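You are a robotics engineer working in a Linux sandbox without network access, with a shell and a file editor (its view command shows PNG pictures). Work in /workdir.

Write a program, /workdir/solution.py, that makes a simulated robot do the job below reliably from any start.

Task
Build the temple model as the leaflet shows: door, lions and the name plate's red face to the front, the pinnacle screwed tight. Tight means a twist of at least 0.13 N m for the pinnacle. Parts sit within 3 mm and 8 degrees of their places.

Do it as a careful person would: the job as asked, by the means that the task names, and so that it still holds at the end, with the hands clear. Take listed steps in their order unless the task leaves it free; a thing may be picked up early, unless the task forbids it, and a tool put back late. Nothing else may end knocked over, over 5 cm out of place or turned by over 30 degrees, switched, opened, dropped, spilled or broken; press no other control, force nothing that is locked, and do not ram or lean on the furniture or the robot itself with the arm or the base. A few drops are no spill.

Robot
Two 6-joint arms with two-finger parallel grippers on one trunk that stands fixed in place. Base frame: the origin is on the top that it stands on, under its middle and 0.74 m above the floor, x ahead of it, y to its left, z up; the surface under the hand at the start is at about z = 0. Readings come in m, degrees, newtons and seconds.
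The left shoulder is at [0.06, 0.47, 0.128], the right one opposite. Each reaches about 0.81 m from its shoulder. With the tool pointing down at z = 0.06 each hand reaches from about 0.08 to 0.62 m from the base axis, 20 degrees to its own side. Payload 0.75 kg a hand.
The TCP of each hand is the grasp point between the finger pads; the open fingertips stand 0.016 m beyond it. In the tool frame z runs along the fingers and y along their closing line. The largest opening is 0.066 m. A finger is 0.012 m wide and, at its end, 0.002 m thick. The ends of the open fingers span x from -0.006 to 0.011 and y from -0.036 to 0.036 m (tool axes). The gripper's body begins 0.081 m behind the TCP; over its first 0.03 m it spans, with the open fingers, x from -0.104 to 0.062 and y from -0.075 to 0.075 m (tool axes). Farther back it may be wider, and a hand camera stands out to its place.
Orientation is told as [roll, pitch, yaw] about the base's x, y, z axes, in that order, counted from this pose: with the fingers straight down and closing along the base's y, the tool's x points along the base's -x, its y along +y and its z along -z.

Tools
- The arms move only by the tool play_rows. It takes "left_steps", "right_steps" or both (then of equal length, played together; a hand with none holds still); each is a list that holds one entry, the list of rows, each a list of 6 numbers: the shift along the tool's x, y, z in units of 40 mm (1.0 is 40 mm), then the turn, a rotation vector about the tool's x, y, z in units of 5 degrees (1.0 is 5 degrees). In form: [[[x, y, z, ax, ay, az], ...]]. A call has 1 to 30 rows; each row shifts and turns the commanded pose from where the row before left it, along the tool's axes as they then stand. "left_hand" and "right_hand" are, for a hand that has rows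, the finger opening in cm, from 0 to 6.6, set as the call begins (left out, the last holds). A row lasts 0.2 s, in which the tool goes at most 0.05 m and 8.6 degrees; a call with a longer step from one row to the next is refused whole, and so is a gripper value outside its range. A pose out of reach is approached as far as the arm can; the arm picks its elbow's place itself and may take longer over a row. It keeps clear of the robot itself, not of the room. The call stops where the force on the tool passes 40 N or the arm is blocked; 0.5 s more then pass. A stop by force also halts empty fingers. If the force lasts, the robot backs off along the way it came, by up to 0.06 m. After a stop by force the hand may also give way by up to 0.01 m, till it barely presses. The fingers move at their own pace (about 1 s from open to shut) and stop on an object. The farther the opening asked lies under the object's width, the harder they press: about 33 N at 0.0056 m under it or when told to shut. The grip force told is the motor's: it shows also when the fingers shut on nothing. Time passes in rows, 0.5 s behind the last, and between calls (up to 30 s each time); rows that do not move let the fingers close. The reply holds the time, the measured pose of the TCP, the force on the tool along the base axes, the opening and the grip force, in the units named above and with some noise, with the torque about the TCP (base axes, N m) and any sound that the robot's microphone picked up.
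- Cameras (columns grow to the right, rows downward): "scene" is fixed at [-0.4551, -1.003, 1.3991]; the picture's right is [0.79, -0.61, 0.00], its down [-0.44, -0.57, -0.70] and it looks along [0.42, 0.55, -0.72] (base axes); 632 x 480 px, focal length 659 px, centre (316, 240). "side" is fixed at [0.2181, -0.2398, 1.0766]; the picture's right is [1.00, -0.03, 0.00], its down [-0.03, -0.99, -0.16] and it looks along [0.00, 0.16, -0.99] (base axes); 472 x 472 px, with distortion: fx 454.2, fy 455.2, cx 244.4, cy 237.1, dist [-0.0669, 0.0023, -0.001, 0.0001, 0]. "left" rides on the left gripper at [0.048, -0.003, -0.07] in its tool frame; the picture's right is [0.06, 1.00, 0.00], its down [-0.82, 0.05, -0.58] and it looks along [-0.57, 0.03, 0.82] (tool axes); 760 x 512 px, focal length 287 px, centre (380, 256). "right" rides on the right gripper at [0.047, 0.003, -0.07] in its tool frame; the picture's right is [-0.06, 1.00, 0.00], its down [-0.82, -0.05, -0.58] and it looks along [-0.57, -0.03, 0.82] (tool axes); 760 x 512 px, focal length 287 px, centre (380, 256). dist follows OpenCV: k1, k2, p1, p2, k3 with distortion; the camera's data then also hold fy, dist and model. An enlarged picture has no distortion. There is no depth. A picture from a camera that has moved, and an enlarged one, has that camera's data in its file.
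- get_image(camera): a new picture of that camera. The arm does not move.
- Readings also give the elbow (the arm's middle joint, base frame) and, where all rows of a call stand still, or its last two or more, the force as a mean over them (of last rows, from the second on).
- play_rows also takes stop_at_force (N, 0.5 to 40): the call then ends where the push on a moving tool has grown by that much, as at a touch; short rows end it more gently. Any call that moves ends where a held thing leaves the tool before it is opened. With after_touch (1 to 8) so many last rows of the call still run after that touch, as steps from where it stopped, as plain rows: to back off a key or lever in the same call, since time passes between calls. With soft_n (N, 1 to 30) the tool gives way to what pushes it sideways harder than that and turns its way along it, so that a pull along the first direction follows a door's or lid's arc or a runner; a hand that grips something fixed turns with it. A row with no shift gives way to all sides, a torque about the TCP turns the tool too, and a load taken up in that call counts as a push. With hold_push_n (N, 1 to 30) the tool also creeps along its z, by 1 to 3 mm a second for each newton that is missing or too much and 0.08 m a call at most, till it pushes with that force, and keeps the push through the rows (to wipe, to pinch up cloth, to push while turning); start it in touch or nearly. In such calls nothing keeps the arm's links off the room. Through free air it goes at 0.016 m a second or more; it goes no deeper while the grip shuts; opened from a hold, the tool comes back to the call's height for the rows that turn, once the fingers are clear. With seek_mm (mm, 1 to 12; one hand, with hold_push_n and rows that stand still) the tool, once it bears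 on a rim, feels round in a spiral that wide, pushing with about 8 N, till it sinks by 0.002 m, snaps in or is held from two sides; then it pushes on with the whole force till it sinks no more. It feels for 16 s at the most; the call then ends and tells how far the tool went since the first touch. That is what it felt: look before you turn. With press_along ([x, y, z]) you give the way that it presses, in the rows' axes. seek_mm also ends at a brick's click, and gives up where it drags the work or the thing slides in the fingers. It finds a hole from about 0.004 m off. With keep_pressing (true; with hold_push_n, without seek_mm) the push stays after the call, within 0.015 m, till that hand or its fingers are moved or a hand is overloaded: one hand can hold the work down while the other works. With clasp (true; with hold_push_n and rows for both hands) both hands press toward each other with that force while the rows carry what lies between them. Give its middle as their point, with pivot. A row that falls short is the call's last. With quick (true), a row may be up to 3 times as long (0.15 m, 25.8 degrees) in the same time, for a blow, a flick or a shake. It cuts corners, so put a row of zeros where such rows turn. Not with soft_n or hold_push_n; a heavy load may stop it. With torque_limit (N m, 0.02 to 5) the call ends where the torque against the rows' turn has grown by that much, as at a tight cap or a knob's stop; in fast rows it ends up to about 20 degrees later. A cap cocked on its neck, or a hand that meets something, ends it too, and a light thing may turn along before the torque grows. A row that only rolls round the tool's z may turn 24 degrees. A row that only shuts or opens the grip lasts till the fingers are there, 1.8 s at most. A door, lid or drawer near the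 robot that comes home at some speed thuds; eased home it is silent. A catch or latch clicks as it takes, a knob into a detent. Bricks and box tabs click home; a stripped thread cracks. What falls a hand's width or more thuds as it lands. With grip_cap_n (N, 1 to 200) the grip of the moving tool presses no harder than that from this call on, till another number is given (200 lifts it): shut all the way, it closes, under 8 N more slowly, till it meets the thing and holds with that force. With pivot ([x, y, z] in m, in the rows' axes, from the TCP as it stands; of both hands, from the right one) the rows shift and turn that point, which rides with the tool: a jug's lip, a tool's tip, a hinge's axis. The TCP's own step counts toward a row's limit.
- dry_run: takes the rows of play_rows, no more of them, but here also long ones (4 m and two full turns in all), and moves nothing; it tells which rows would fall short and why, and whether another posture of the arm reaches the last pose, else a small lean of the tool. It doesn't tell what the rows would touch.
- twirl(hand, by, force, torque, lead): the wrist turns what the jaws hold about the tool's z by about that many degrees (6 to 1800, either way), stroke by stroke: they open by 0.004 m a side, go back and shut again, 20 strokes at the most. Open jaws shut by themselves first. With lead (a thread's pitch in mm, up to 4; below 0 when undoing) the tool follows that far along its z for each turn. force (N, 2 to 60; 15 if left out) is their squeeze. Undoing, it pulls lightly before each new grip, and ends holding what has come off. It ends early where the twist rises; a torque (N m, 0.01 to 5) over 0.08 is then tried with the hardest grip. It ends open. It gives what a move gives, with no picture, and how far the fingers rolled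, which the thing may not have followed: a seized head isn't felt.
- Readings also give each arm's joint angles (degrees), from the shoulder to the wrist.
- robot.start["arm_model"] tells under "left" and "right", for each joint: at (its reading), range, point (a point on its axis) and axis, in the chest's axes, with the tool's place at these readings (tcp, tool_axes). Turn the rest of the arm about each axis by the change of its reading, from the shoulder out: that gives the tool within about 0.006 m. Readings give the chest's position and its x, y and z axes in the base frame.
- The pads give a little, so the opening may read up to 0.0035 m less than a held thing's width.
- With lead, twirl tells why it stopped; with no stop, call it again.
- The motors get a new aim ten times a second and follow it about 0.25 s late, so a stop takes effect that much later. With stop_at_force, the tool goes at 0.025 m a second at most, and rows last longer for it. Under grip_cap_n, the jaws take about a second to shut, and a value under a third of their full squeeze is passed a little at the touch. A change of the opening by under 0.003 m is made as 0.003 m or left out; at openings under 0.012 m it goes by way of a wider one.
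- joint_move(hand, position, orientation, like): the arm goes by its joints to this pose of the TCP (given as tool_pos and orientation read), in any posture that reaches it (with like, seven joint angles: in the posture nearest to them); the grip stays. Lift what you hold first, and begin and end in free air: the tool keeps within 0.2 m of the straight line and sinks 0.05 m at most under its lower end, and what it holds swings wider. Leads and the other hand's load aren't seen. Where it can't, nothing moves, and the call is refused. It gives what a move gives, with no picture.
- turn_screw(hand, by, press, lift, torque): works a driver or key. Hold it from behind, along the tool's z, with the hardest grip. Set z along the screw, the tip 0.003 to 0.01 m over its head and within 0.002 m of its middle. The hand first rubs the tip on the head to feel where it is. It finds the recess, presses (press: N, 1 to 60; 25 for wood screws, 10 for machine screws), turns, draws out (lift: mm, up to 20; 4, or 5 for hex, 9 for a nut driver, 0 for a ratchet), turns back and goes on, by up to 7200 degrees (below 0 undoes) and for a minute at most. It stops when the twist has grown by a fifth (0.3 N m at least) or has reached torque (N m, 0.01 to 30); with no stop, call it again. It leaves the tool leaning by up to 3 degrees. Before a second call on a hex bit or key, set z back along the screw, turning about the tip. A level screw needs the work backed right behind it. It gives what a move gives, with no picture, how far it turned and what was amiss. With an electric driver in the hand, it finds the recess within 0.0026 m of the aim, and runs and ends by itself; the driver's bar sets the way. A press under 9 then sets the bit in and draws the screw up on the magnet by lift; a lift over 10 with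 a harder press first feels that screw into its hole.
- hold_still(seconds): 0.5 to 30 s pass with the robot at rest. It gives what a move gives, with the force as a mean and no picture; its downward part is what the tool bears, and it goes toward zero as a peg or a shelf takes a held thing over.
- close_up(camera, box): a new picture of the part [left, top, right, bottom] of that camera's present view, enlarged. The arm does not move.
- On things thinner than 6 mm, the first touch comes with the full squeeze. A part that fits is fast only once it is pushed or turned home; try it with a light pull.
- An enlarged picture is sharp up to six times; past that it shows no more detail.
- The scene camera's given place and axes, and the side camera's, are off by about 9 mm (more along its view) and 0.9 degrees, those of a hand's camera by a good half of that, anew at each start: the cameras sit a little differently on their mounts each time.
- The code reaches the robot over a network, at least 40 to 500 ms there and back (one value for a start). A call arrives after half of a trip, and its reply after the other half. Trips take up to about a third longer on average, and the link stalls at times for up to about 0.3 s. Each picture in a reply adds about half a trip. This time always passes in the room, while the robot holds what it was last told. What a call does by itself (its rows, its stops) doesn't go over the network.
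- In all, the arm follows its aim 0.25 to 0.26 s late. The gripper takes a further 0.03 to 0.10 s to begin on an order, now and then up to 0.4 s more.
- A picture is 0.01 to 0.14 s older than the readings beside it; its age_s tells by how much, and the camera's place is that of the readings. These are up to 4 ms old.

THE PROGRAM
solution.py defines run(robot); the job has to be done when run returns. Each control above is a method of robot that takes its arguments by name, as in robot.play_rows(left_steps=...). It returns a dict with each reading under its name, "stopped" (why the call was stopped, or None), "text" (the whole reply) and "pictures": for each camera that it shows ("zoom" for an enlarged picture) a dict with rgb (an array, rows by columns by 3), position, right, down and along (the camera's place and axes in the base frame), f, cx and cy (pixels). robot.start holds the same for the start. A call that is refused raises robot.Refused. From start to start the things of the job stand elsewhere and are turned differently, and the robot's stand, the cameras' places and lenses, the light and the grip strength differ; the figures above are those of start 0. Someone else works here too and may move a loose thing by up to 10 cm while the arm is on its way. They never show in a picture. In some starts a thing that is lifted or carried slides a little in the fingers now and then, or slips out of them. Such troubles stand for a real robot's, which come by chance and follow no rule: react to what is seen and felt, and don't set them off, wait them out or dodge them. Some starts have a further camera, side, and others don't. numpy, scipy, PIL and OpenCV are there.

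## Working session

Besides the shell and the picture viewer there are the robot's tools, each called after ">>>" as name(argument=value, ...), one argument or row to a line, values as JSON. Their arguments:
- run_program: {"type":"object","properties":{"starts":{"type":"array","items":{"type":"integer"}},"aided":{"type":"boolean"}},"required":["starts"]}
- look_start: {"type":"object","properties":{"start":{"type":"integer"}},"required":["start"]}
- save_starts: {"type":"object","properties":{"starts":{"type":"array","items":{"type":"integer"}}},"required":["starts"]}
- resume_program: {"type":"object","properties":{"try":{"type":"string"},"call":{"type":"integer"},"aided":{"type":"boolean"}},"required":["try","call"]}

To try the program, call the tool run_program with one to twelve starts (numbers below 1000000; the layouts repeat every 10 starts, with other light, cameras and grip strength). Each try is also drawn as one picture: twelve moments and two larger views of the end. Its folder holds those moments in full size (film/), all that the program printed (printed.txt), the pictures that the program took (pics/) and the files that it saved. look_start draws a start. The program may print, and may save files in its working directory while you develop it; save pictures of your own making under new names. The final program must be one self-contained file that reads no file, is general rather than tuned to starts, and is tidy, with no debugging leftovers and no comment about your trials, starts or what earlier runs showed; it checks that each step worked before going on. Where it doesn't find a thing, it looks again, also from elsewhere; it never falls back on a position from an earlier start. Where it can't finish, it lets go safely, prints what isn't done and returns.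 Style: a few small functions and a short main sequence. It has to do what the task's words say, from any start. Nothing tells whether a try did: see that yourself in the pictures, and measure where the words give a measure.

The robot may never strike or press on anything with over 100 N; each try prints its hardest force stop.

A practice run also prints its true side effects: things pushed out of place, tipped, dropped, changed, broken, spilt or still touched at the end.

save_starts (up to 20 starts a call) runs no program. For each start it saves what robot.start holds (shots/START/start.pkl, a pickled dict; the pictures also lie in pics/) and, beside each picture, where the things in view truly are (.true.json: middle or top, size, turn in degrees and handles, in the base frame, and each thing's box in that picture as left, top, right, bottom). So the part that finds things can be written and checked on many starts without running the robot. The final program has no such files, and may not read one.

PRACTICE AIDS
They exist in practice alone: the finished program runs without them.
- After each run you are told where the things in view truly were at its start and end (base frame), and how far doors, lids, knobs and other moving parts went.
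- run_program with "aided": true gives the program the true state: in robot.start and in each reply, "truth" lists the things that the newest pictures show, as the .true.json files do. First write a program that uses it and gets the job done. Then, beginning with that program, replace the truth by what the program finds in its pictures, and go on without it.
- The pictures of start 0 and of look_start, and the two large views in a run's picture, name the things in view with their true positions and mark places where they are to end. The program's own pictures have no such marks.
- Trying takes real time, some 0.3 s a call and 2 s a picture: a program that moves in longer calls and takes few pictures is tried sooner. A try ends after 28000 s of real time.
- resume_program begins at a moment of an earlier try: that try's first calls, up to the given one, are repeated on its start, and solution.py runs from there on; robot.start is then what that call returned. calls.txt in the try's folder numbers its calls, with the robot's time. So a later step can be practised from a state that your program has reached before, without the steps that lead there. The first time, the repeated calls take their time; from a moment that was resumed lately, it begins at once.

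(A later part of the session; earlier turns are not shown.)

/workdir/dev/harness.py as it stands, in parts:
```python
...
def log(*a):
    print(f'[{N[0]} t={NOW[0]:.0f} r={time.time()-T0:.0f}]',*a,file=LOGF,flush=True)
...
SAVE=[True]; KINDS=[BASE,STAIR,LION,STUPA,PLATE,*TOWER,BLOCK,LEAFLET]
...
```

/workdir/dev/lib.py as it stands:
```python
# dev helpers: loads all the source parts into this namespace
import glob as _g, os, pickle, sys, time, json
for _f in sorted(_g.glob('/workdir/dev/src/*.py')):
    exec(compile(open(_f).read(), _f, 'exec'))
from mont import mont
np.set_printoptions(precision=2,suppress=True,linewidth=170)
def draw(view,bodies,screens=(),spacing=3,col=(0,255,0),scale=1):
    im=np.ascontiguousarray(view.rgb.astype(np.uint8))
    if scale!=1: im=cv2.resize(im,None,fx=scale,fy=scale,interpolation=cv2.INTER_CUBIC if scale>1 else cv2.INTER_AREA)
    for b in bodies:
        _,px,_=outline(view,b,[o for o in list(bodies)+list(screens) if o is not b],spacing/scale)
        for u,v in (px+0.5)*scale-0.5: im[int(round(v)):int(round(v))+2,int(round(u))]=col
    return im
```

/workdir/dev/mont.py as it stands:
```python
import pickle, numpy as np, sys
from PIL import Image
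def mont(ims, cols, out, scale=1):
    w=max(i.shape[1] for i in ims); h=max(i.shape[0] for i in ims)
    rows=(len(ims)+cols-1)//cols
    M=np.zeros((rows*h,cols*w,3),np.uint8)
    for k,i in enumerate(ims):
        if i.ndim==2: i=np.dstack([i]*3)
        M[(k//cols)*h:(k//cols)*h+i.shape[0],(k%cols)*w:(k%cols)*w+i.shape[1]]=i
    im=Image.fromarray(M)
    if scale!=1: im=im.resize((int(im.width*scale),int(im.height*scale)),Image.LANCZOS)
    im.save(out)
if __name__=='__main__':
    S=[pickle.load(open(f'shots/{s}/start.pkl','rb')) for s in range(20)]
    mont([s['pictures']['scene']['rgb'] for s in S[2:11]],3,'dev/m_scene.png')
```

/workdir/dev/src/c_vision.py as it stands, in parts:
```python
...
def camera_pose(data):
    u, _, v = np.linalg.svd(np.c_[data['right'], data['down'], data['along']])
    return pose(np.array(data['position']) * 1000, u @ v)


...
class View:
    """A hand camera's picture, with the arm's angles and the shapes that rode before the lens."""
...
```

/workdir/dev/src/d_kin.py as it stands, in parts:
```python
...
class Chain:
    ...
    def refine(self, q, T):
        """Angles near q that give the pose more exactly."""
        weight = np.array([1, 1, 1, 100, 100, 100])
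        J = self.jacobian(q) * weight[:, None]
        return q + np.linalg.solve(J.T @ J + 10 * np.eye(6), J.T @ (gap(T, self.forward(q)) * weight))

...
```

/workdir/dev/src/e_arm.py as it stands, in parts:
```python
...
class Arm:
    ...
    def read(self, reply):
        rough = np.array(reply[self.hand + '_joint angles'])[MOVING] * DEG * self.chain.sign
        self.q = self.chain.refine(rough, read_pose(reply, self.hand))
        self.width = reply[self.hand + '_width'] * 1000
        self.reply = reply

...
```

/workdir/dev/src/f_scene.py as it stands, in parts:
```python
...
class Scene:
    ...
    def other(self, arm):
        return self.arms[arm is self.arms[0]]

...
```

View /workdir/dev/m.png

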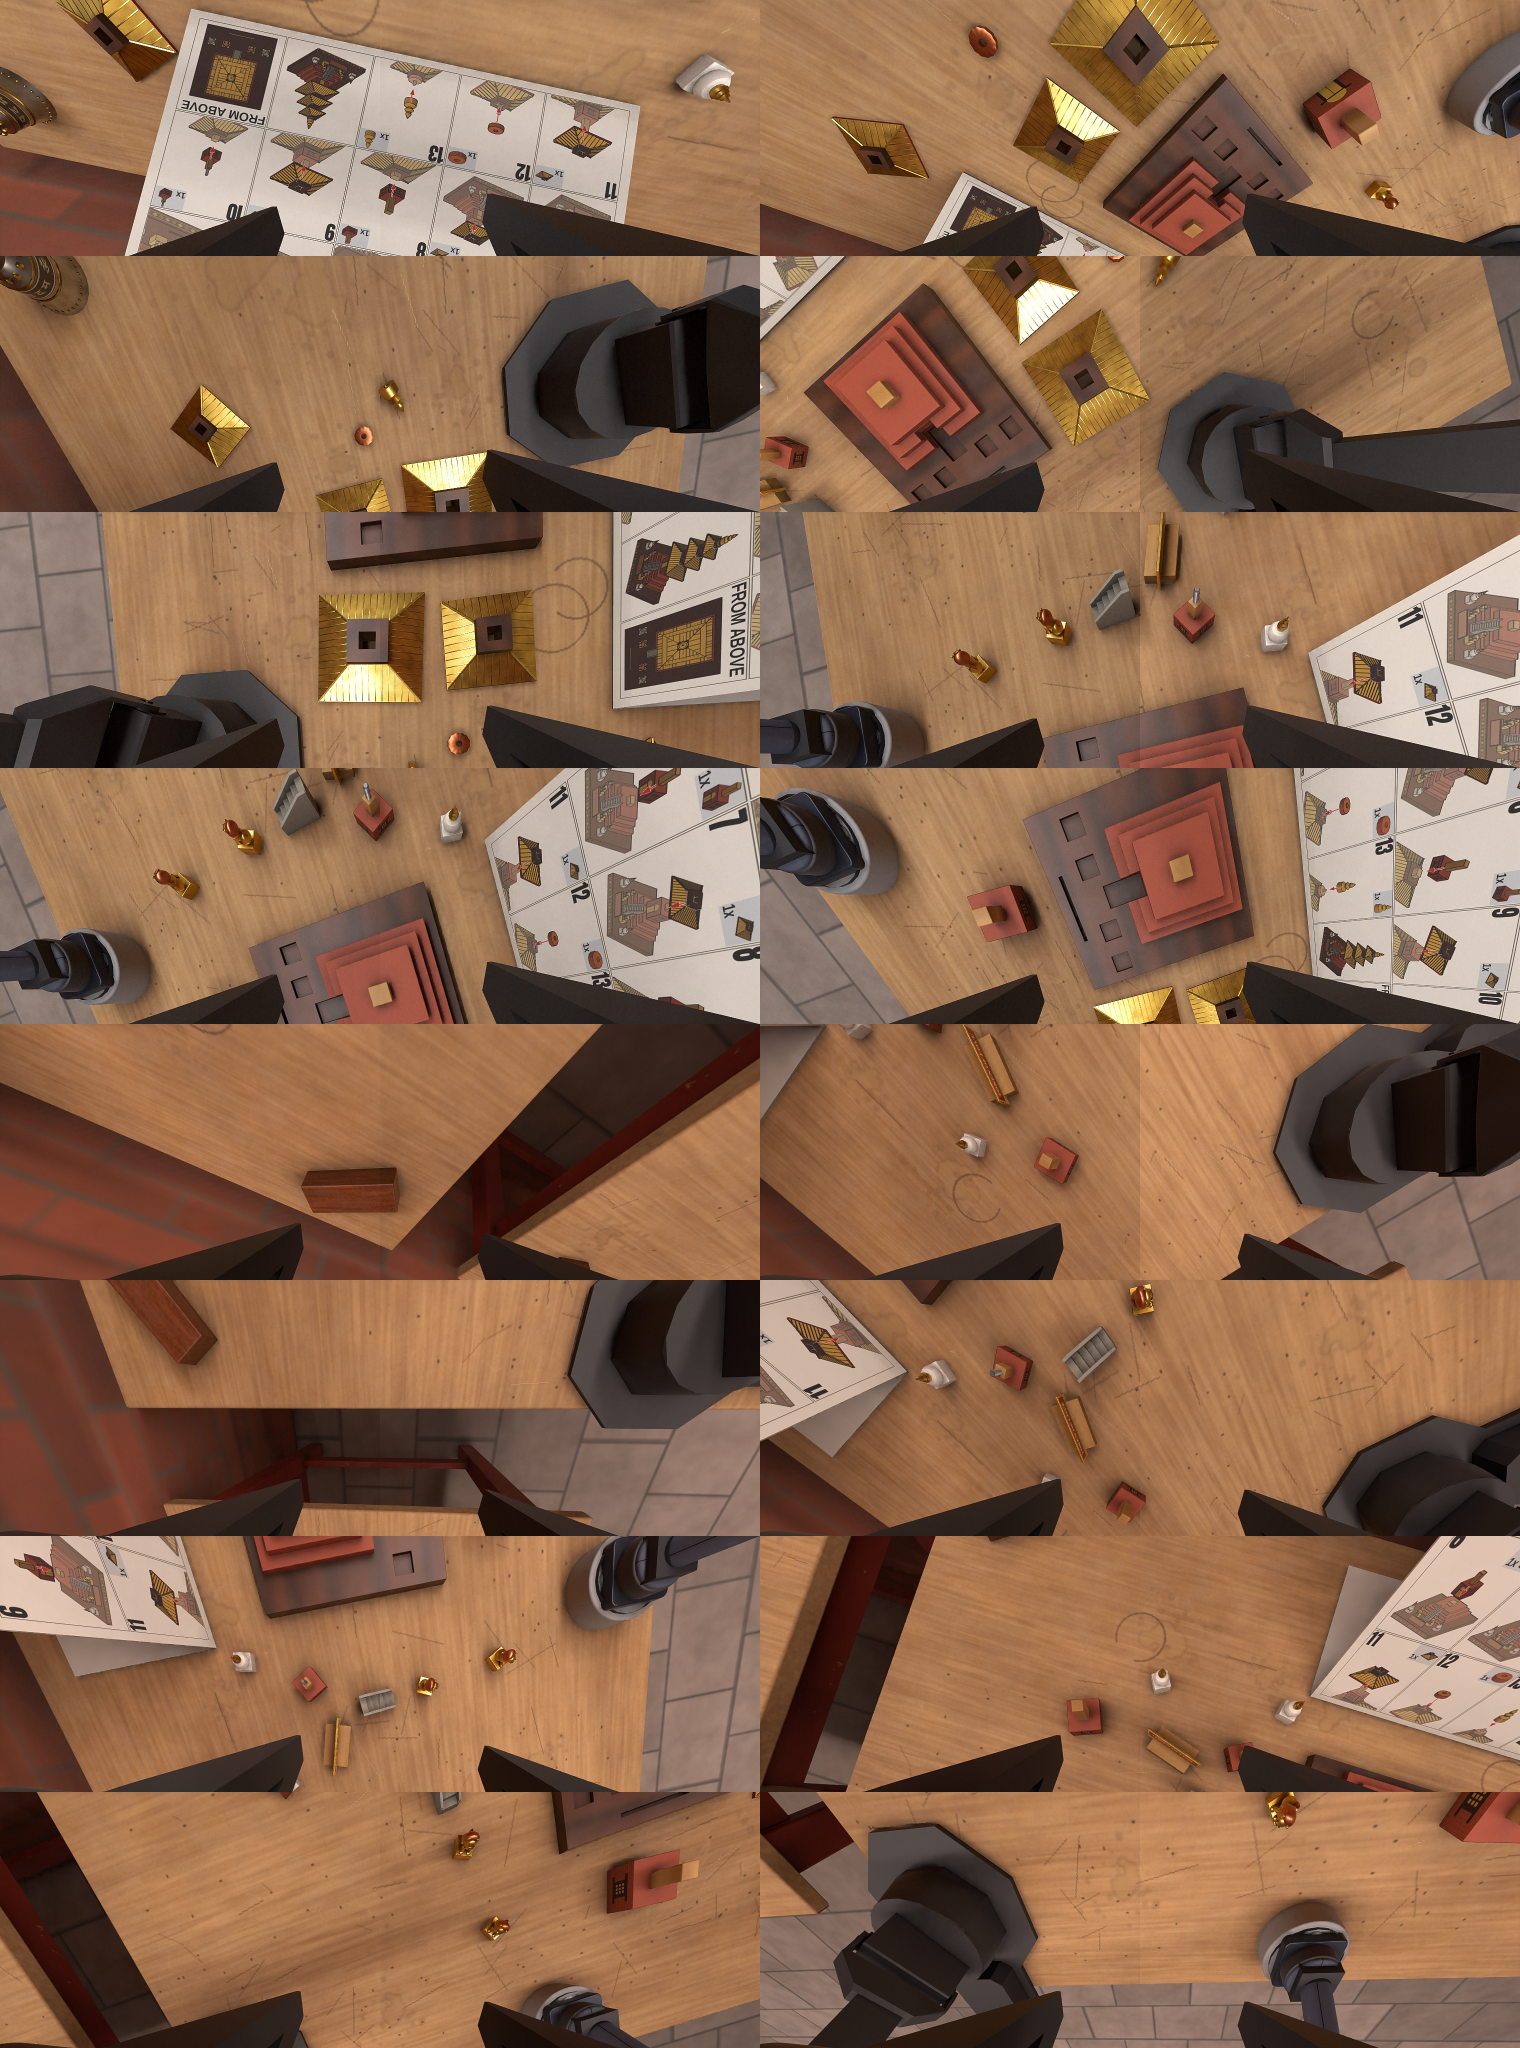

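>>> run_program(
  starts=[22,23,24,25,26,27,28,29],
  aided=true,
)

```text
start 22: the program ran to its end; ended at 141 s after 79 calls; force stops 0; side effects: none; picture: runs/013_start22/film.png
truly, at the start (base frame, m): stair middle [0.368, 0.041, 0.025], turned -83.0 degrees; guardian lion middle [0.171, 0.042, 0.025], turned -90.0 degrees; guardian lion middle [0.256, 0.142, 0.025], turned -122.0 degrees; little stupa middle [0.453, 0.117, 0.025], turned 179.0 degrees; little stupa middle [0.614, 0.089, 0.025], turned 4.0 degrees; name plate middle [0.519, 0.08, 0.02], turned -66.0 degrees; ground storey middle [0.061, -0.1, 0.041], turned -81.0 degrees; large roof middle [0.272, -0.354, 0.015], turned -88.0 degrees; middle storey middle [0.343, 0.196, 0.03], turned -107.0 degrees; middle roof middle [0.442, -0.325, 0.013], turned -91.0 degrees; top storey middle [0.061, 0.097, 0.032], turned -26.0 degrees; small roof middle [0.441, -0.46, 0.013], turned -45.0 degrees; lotus ring middle [0.088, -0.212, 0.004], turned 40.0 degrees; pinnacle middle [0.332, -0.512, 0.008], turned 55.0 degrees; temple base middle [0.328, -0.15, 0.033], turned -90.0 degrees; slotted block middle [0.519, 0.08, 0.007], turned -66.0 degrees
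truly, at the end (base frame, m): stair middle [0.368, 0.041, 0.025], turned -83.0 degrees; guardian lion middle [0.171, 0.042, 0.025], turned -90.0 degrees; guardian lion middle [0.256, 0.142, 0.025], turned -122.0 degrees; little stupa middle [0.453, 0.117, 0.025], turned 179.0 degrees; little stupa middle [0.614, 0.089, 0.025], turned 4.0 degrees; name plate middle [0.519, 0.08, 0.02], turned -66.0 degrees; ground storey middle [0.061, -0.1, 0.041], turned -81.0 degrees; large roof middle [0.272, -0.354, 0.015], turned -88.0 degrees; middle storey middle [0.343, 0.196, 0.03], turned -107.0 degrees; middle roof middle [0.442, -0.325, 0.013], turned -91.0 degrees; top storey middle [0.061, 0.097, 0.032], turned -26.0 degrees; small roof middle [0.441, -0.46, 0.013], turned -45.0 degrees; lotus ring middle [0.088, -0.212, 0.004], turned 40.0 degrees; pinnacle middle [0.332, -0.512, 0.008], turned 55.0 degrees; temple base middle [0.328, -0.15, 0.033], turned -90.0 degrees; slotted block middle [0.519, 0.08, 0.007], turned -66.0 degrees

start 23: the program ran to its end; ended at 132 s after 77 calls; force stops 0; side effects: none; picture: runs/013_start23/film.png
truly, at the start (base frame, m): stair middle [0.126, -0.061, 0.025], turned -69.0 degrees; guardian lion middle [0.142, 0.003, 0.025], turned 26.0 degrees; guardian lion middle [0.221, 0.185, 0.025], turned 166.0 degrees; little stupa middle [0.534, 0.113, 0.025], turned -129.0 degrees; little stupa middle [0.504, 0.243, 0.025], turned -139.0 degrees; name plate middle [0.596, -0.007, 0.02], turned -77.0 degrees; ground storey middle [0.337, 0.035, 0.041], turned -95.0 degrees; large roof middle [0.28, -0.368, 0.015], turned -88.0 degrees; middle storey middle [0.237, 0.099, 0.03], turned -99.0 degrees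; middle roof middle [0.442, -0.349, 0.013], turned -150.0 degrees; top storey middle [0.404, 0.085, 0.032], turned 112.0 degrees; small roof middle [0.462, -0.542, 0.013], turned -161.0 degrees; lotus ring middle [0.198, -0.461, 0.004], turned 92.0 degrees; pinnacle middle [0.126, -0.342, 0.02], turned -92.0 degrees; temple base middle [0.328, -0.15, 0.033], turned -90.0 degrees; leaflet middle [0.64, -0.285, 0.133], turned -92.0 degrees
truly, at the end (base frame, m): stair middle [0.126, -0.061, 0.025], turned -69.0 degrees; guardian lion middle [0.142, 0.003, 0.025], turned 26.0 degrees; guardian lion middle [0.221, 0.185, 0.025], turned 166.0 degrees; little stupa middle [0.534, 0.113, 0.025], turned -129.0 degrees; little stupa middle [0.504, 0.243, 0.025], turned -139.0 degrees; name plate middle [0.596, -0.007, 0.02], turned -77.0 degrees; ground storey middle [0.337, 0.035, 0.041], turned -95.0 degrees; large roof middle [0.28, -0.368, 0.015], turned -88.0 degrees; middle storey middle [0.237, 0.099, 0.03], turned -99.0 degrees; middle roof middle [0.442, -0.349, 0.013], turned -150.0 degrees; top storey middle [0.404, 0.085, 0.032], turned 112.0 degrees; small roof middle [0.462, -0.542, 0.013], turned -161.0 degrees; lotus ring middle [0.198, -0.461, 0.004], turned 92.0 degrees; pinnacle middle [0.126, -0.342, 0.02], turned -92.0 degrees; temple base middle [0.328, -0.15, 0.033], turned -90.0 degrees; slotted block middle [0.596, -0.007, 0.007], turned -77.0 degrees

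start 24: the program ran to its end; ended at 0 s after 0 calls; force stops 0; side effects: none; picture: runs/013_start24/film.png
truly, at the start (base frame, m): stair middle [0.148, -0.046, 0.025], turned -118.0 degrees; guardian lion middle [0.353, 0.061, 0.025], turned -36.0 degrees; guardian lion middle [0.28, 0.138, 0.025], turned -110.0 degrees; little stupa middle [0.138, -0.169, 0.025], turned -134.0 degrees; little stupa middle [0.328, 0.177, 0.025], turned -75.0 degrees; name plate middle [0.524, 0.032, 0.02], turned -119.0 degrees; ground storey middle [0.407, 0.217, 0.041], turned -39.0 degrees; large roof middle [0.234, -0.364, 0.015], turned -96.0 degrees; middle storey middle [0.519, 0.141, 0.03], turned 123.0 degrees; middle roof middle [0.351, -0.599, 0.013], turned -96.0 degrees; top storey middle [0.232, 0.076, 0.032], turned -94.0 degrees; small roof middle [0.389, -0.358, 0.013], turned -15.0 degrees; lotus ring middle [0.465, -0.509, 0.004], turned -70.0 degrees; pinnacle middle [0.188, -0.509, 0.02], turned -123.0 degrees; leaflet middle [0.608, -0.242, 0.133], turned -84.0 degrees; timber offcut middle [0.66, 0.43, 0.018], turned -55.0 degrees
truly, at the end (base frame, m): stair middle [0.148, -0.046, 0.025], turned -118.0 degrees; guardian lion middle [0.353, 0.061, 0.025], turned -36.0 degrees; guardian lion middle [0.28, 0.138, 0.025], turned -110.0 degrees; little stupa middle [0.138, -0.169, 0.025], turned -134.0 degrees; little stupa middle [0.328, 0.177, 0.025], turned -75.0 degrees; name plate middle [0.524, 0.032, 0.02], turned -119.0 degrees; ground storey middle [0.407, 0.217, 0.041], turned -39.0 degrees; large roof middle [0.234, -0.364, 0.015], turned -96.0 degrees; middle storey middle [0.519, 0.141, 0.03], turned 123.0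 degrees; middle roof middle [0.351, -0.599, 0.013], turned -96.0 degrees; top storey middle [0.232, 0.076, 0.032], turned -94.0 degrees; small roof middle [0.389, -0.358, 0.013], turned -15.0 degrees; lotus ring middle [0.465, -0.509, 0.004], turned -70.0 degrees; pinnacle middle [0.188, -0.509, 0.02], turned -123.0 degrees; leaflet middle [0.608, -0.242, 0.133], turned -84.0 degrees; timber offcut middle [0.66, 0.43, 0.018], turned -55.0 degrees

start 25: the program ran to its end; ended at 139 s after 78 calls; force stops 0; side effects: none; picture: runs/013_start25/film.png
truly, at the start (base frame, m): stair middle [0.139, -0.007, 0.025], turned -93.0 degrees; guardian lion middle [0.138, 0.105, 0.025], turned -85.0 degrees; guardian lion middle [0.331, 0.23, 0.025], turned 57.0 degrees; little stupa middle [0.153, -0.093, 0.025], turned 138.0 degrees; little stupa middle [0.253, 0.152, 0.025], turned 111.0 degrees; name plate middle [0.483, 0.122, 0.02], turned -73.0 degrees; ground storey middle [0.472, 0.238, 0.041], turned 139.0 degrees; large roof middle [0.28, -0.251, 0.015], turned -92.0 degrees; middle storey middle [0.408, 0.141, 0.03], turned 29.0 degrees; middle roof middle [0.425, -0.26, 0.013], turned -75.0 degrees; top storey middle [0.255, 0.247, 0.032], turned -140.0 degrees; small roof middle [0.143, -0.242, 0.013], turned -80.0 degrees; lotus ring middle [0.446, -0.441, 0.004], turned 106.0 degrees; pinnacle middle [0.146, -0.372, 0.02], turned -93.0 degrees; temple base middle [0.328, -0.05, 0.033], turned -90.0 degrees; slotted block middle [0.483, 0.122, 0.007], turned -73.0 degrees
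truly, at the end (base frame, m): stair middle [0.139, -0.007, 0.025], turned -93.0 degrees; guardian lion middle [0.138, 0.105, 0.025], turned -85.0 degrees; guardian lion middle [0.331, 0.23, 0.025], turned 57.0 degrees; little stupa middle [0.153, -0.093, 0.025], turned 138.0 degrees; little stupa middle [0.253, 0.152, 0.025], turned 111.0 degrees; name plate middle [0.483, 0.122, 0.02], turned -73.0 degrees; ground storey middle [0.472, 0.238, 0.041], turned 139.0 degrees; large roof middle [0.28, -0.251, 0.015], turned -92.0 degrees; middle storey middle [0.408, 0.141, 0.03], turned 29.0 degrees; middle roof middle [0.425, -0.26, 0.013], turned -75.0 degrees; top storey middle [0.255, 0.247, 0.032], turned -140.0 degrees; small roof middle [0.143, -0.242, 0.013], turned -80.0 degrees; lotus ring middle [0.446, -0.441, 0.004], turned 106.0 degrees; pinnacle middle [0.146, -0.372, 0.02], turned -93.0 degrees; temple base middle [0.328, -0.05, 0.033], turned -90.0 degrees; slotted block middle [0.483, 0.122, 0.007], turned -73.0 degrees

start 26: the program ran to its end; ended at 178 s after 81 calls; force stops 0; side effects: none; picture: runs/013_start26/film.png
truly, at the start (base frame, m): stair middle [0.244, 0.015, 0.025], turned -89.0 degrees; guardian lion middle [0.361, 0.044, 0.025], turned -78.0 degrees; guardian lion middle [0.133, 0.073, 0.025], turned -130.0 degrees; little stupa middle [0.525, 0.209, 0.025], turned 100.0 degrees; little stupa middle [0.484, -0.052, 0.025], turned -101.0 degrees; name plate middle [0.526, 0.046, 0.02], turned -88.0 degrees; ground storey middle [0.497, 0.14, 0.041], turned -26.0 degrees; large roof middle [0.247, -0.372, 0.015], turned 92.0 degrees; middle storey middle [0.309, 0.207, 0.03], turned 164.0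 degrees; middle roof middle [0.407, -0.398, 0.013], turned -153.0 degrees; top storey middle [0.162, -0.099, 0.032], turned -120.0 degrees; small roof middle [0.294, -0.572, 0.013], turned -6.0 degrees; lotus ring middle [0.45, -0.514, 0.004], turned 35.0 degrees; pinnacle middle [0.204, -0.485, 0.02], turned -124.0 degrees; temple base middle [0.328, -0.15, 0.033], turned -90.0 degrees; slotted block middle [0.526, 0.046, 0.007], turned -88.0 degrees
truly, at the end (base frame, m): stair middle [0.244, 0.015, 0.025], turned -89.0 degrees; guardian lion middle [0.361, 0.044, 0.025], turned -78.0 degrees; guardian lion middle [0.133, 0.073, 0.025], turned -130.0 degrees; little stupa middle [0.525, 0.209, 0.025], turned 100.0 degrees; little stupa middle [0.484, -0.052, 0.025], turned -101.0 degrees; name plate middle [0.526, 0.046, 0.02], turned -88.0 degrees; ground storey middle [0.497, 0.14, 0.041], turned -26.0 degrees; large roof middle [0.247, -0.372, 0.015], turned 92.0 degrees; middle storey middle [0.309, 0.207, 0.03], turned 164.0 degrees; middle roof middle [0.407, -0.398, 0.013], turned -153.0 degrees; top storey middle [0.162, -0.099, 0.032], turned -120.0 degrees; small roof middle [0.294, -0.572, 0.013], turned -6.0 degrees; lotus ring middle [0.45, -0.514, 0.004], turned 35.0 degrees; pinnacle middle [0.204, -0.485, 0.02], turned -124.0 degrees; temple base middle [0.328, -0.15, 0.033], turned -90.0 degrees; slotted block middle [0.526, 0.046, 0.007], turned -88.0 degrees

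start 27: the program ran to its end; ended at 156 s after 80 calls; force stops 0; side effects: none; picture: runs/013_start27/film.png
truly, at the start (base frame, m): stair middle [0.257, 0.095, 0.025], turned -92.0 degrees; guardian lion middle [0.135, 0.075, 0.025], turned -103.0 degrees; guardian lion middle [0.347, 0.123, 0.025], turned -27.0 degrees; little stupa middle [0.416, 0.134, 0.025], turned 113.0 degrees; little stupa middle [0.298, 0.165, 0.025], turned 174.0 degrees; name plate middle [0.524, 0.177, 0.02], turned -94.0 degrees; ground storey middle [0.65, 0.172, 0.041], turned -15.0 degrees; large roof middle [0.05, -0.191, 0.015], turned 20.0 degrees; middle storey middle [0.06, 0.143, 0.03], turned -18.0 degrees; middle roof middle [0.271, -0.263, 0.013], turned 54.0 degrees; top storey middle [0.424, 0.257, 0.032], turned -108.0 degrees; small roof middle [0.404, -0.433, 0.013], turned 29.0 degrees; lotus ring middle [0.221, -0.431, 0.004], turned 125.0 degrees; pinnacle middle [0.274, -0.417, 0.02], turned -102.0 degrees; temple base middle [0.328, -0.05, 0.033], turned -90.0 degrees; leaflet middle [0.61, -0.132, 0.133], turned -88.0 degrees
truly, at the end (base frame, m): stair middle [0.257, 0.095, 0.025], turned -92.0 degrees; guardian lion middle [0.135, 0.075, 0.025], turned -103.0 degrees; guardian lion middle [0.347, 0.123, 0.025], turned -27.0 degrees; little stupa middle [0.416, 0.134, 0.025], turned 113.0 degrees; little stupa middle [0.298, 0.165, 0.025], turned 174.0 degrees; name plate middle [0.524, 0.177, 0.02], turned -94.0 degrees; ground storey middle [0.65, 0.172, 0.041], turned -15.0 degrees; large roof middle [0.05, -0.191, 0.015], turned 20.0 degrees; middle storey middle [0.06, 0.143, 0.03], turned -18.0 degrees; middle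 roof middle [0.271, -0.263, 0.013], turned 54.0 degrees; top storey middle [0.424, 0.257, 0.032], turned -108.0 degrees; small roof middle [0.404, -0.433, 0.013], turned 29.0 degrees; lotus ring middle [0.221, -0.431, 0.004], turned 125.0 degrees; pinnacle middle [0.274, -0.417, 0.02], turned -102.0 degrees; temple base middle [0.328, -0.05, 0.033], turned -90.0 degrees; slotted block middle [0.524, 0.177, 0.007], turned -94.0 degrees

start 28: the program ran to its end; ended at 130 s after 79 calls; force stops 0; side effects: none; picture: runs/013_start28/film.png
truly, at the start (base frame, m): stair middle [0.108, -0.09, 0.025], turned -71.0 degrees; guardian lion middle [0.186, 0.072, 0.025], turned -32.0 degrees; guardian lion middle [0.221, 0.186, 0.025], turned -140.0 degrees; little stupa middle [0.487, -0.101, 0.025], turned 125.0 degrees; little stupa middle [0.44, 0.13, 0.025], turned 36.0 degrees; name plate middle [0.405, 0.022, 0.02], turned -94.0 degrees; ground storey middle [0.325, 0.065, 0.041], turned -73.0 degrees; large roof middle [0.248, -0.341, 0.015], turned -87.0 degrees; middle storey middle [0.377, 0.163, 0.03], turned -128.0 degrees; middle roof middle [0.45, -0.34, 0.013], turned -95.0 degrees; top storey middle [0.142, -0.008, 0.032], turned -54.0 degrees; small roof middle [0.428, -0.5, 0.013], turned 22.0 degrees; lotus ring middle [0.2, -0.472, 0.004], turned -95.0 degrees; pinnacle middle [0.338, -0.487, 0.02], turned -67.0 degrees; timber offcut middle [0.66, 0.43, 0.018], turned -55.0 degrees; temple base middle [0.328, -0.15, 0.033], turned -90.0 degrees
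truly, at the end (base frame, m): stair middle [0.108, -0.09, 0.025], turned -71.0 degrees; guardian lion middle [0.186, 0.072, 0.025], turned -32.0 degrees; guardian lion middle [0.221, 0.186, 0.025], turned -140.0 degrees; little stupa middle [0.487, -0.101, 0.025], turned 125.0 degrees; little stupa middle [0.44, 0.13, 0.025], turned 36.0 degrees; name plate middle [0.405, 0.022, 0.02], turned -94.0 degrees; ground storey middle [0.325, 0.065, 0.041], turned -73.0 degrees; large roof middle [0.248, -0.341, 0.015], turned -87.0 degrees; middle storey middle [0.377, 0.163, 0.03], turned -128.0 degrees; middle roof middle [0.45, -0.34, 0.013], turned -95.0 degrees; top storey middle [0.142, -0.008, 0.032], turned -54.0 degrees; small roof middle [0.428, -0.5, 0.013], turned 22.0 degrees; lotus ring middle [0.2, -0.472, 0.004], turned -95.0 degrees; pinnacle middle [0.338, -0.487, 0.02], turned -67.0 degrees; temple base middle [0.328, -0.15, 0.033], turned -90.0 degrees; slotted block middle [0.405, 0.022, 0.007], turned -94.0 degrees

start 29: the program ran to its end; ended at 138 s after 78 calls; force stops 0; side effects: none; picture: runs/013_start29/film.png
truly, at the start (base frame, m): stair middle [0.279, 0.114, 0.025], turned -77.0 degrees; guardian lion middle [0.278, 0.171, 0.025], turned -51.0 degrees; guardian lion middle [0.164, 0.234, 0.025], turned -110.0 degrees; little stupa middle [0.396, 0.166, 0.025], turned -45.0 degrees; little stupa middle [0.49, 0.079, 0.025], turned -26.0 degrees; name plate middle [0.505, 0.168, 0.02], turned -100.0 degrees; ground storey middle [0.404, 0.236, 0.041], turned 159.0 degrees; large roof middle [0.272, -0.257, 0.015], turned -96.0 degrees; middle storey middle [0.126, 0.039, 0.03], turned 100.0 degrees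; middle roof middle [0.432, -0.282, 0.013], turned -126.0 degrees; top storey middle [0.144, 0.157, 0.032], turned -144.0 degrees; small roof middle [0.342, -0.422, 0.013], turned -31.0 degrees; lotus ring middle [0.125, -0.336, 0.004], turned -61.0 degrees; pinnacle middle [0.232, -0.382, 0.008], turned -152.0 degrees; temple base middle [0.328, -0.05, 0.033], turned -90.0 degrees; slotted block middle [0.505, 0.168, 0.007], turned -100.0 degrees
truly, at the end (base frame, m): stair middle [0.279, 0.114, 0.025], turned -77.0 degrees; guardian lion middle [0.278, 0.171, 0.025], turned -51.0 degrees; guardian lion middle [0.164, 0.234, 0.025], turned -110.0 degrees; little stupa middle [0.396, 0.166, 0.025], turned -45.0 degrees; little stupa middle [0.49, 0.079, 0.025], turned -26.0 degrees; name plate middle [0.505, 0.168, 0.02], turned -100.0 degrees; ground storey middle [0.404, 0.236, 0.041], turned 159.0 degrees; large roof middle [0.272, -0.257, 0.015], turned -96.0 degrees; middle storey middle [0.126, 0.039, 0.03], turned 100.0 degrees; middle roof middle [0.432, -0.282, 0.013], turned -126.0 degrees; top storey middle [0.144, 0.157, 0.032], turned -144.0 degrees; small roof middle [0.342, -0.422, 0.013], turned -31.0 degrees; lotus ring middle [0.125, -0.336, 0.004], turned -61.0 degrees; pinnacle middle [0.232, -0.382, 0.008], turned -152.0 degrees; temple base middle [0.328, -0.05, 0.033], turned -90.0 degrees; slotted block middle [0.505, 0.168, 0.007], turned -100.0 degrees
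```

```bash
cd /workdir; ls -la --time-style=full-iso runs/013_start2*/rec.pkl; tail -qn1 runs/013*/log.txt; grep -h STOP runs/01[23]*/log.txt
```

```text
-rw-r--r-- 1 agent agent 55303102 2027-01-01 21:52:24.258475408 +0000 runs/013_start22/rec.pkl
-rw-r--r-- 1 agent agent 55303102 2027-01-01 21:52:29.506475630 +0000 runs/013_start23/rec.pkl
-rw-r--r-- 1 agent agent  3920313 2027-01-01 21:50:32.942401139 +0000 runs/013_start24/rec.pkl
-rw-r--r-- 1 agent agent 55303098 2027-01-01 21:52:33.914475816 +0000 runs/013_start25/rec.pkl
-rw-r--r-- 1 agent agent 55303105 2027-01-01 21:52:34.662475847 +0000 runs/013_start26/rec.pkl
-rw-r--r-- 1 agent agent 55303097 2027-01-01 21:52:35.078475865 +0000 runs/013_start27/rec.pkl
-rw-r--r-- 1 agent agent 55303107 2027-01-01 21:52:31.358475708 +0000 runs/013_start28/rec.pkl
-rw-r--r-- 1 agent agent 55303106 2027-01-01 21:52:22.338475327 +0000 runs/013_start29/rec.pkl
[78 t=141 r=109]   go left 1 [367. -16. 187.] err [ 0.06  0.32  0.04 -0.08  0.31 -0.24]
[76 t=131 r=95]   go left 1 [366. -17. 189.] err [-0.11  0.19 -0.09  0.03  0.26  0.06]

[77 t=139 r=99]   go left 1 [247.  35. 164.] err [ 0.09  0.38 -0.2   0.33 -0.22 -0.28]
[80 t=177 r=120]   go left 2 [271. -90. 189.] err [0.01 0.25 0.04 0.11 0.04 0.06]
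[79 t=155 r=104]   go left 1 [349.  63. 184.] err [-0.1   0.04  0.42  0.13 -0.48 -0.15]
[78 t=130 r=95]   go left 2 [277. -63. 177.] err [ 0.03  0.05  0.14 -0.07 -0.05 -0.07]
[77 t=138 r=111]   go left 1 [224. -13. 179.] err [-0.03 -0.1   0.19  0.03 -0.25  0.13]
```

```bash
cd /workdir; cat > dev/src/h_search.py <<'E'


# ---------------------------------------------------------------- searching pictures for a shape

BINS = 8


def chroma(rgb):
    logs = np.log(np.asarray(rgb, np.float32) + 8)
    return logs[..., ::2] - logs[..., 1:2]


def edge_maps(rgb, slack):
    """For each direction of the normal, how much more an edge within so many pixels runs that way than any other."""
    smooth = cv2.GaussianBlur(np.asarray(rgb, np.float32), (0, 0), max(0.8, slack / 4))
    slope = sum(cv2.Sobel(smooth, -1, *way, ksize=1) * part for way, part in (((1, 0), 1), ((0, 1), 1j)))
    double = (slope ** 2).sum(2) * (max(1, slack / 3) / (smooth.mean(2) + 60)) ** 2
    clear = np.abs(double) / (np.abs(double) + 0.11 ** 2)
    disc = cv2.getStructuringElement(cv2.MORPH_ELLIPSE, (2 * int(slack * 0.6) + 1,) * 2)
    maps = [clear * np.exp(2.5 * (np.cos(np.angle(double) - 2 * np.pi * k / BINS) - 1)) for k in range(BINS)]
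    maps = np.array([cv2.GaussianBlur(cv2.dilate(m.astype(np.float32), disc), (0, 0), slack / 2) for m in maps])
    return maps - 0.7 * maps.mean(0)
E
cat > dev/s1.py <<'E'
exec(open('/workdir/dev/lib.py').read())
os.makedirs('/tmp/fk',exist_ok=True); os.chdir('/tmp/fk'); exec(open('/workdir/dev/harness.py').read()); SAVE[0]=False; os.chdir('/workdir')
class Rb:
    def __init__(s,st): s.start=st
def load(n):
    st,rec=pickle.load(open(_g.glob(f'/workdir/runs/01[234]_start{n}/rec.pkl')[-1],'rb'))
    arms=[Arm(Rb(st),h) for h in('left','right')]; V={}
    for tag,h,q,w,d in rec:
        a=arms[h=='right']; a.q=q; a.width=w
        V.setdefault((tag,h),[]).append(View(d,a,a.chain.refine(q,camera_pose(d)@inv(a.mount))))
    return st,arms,V
E
cat > dev/s2.py <<'E'
exec(open('/workdir/dev/s1.py').read())
ims=[]
for n in (20,22,23,25,26,27,28,29):
    st,arms,V=load(n)
    for h in('left','right'): ims.append(cv2.resize(V['base',h][0].rgb.astype(np.uint8),None,fx=.5,fy=.5,interpolation=cv2.INTER_AREA))
mont(ims,4,'dev/m.png')
E
python3 dev/s2.py
```

```text
(no output)
```

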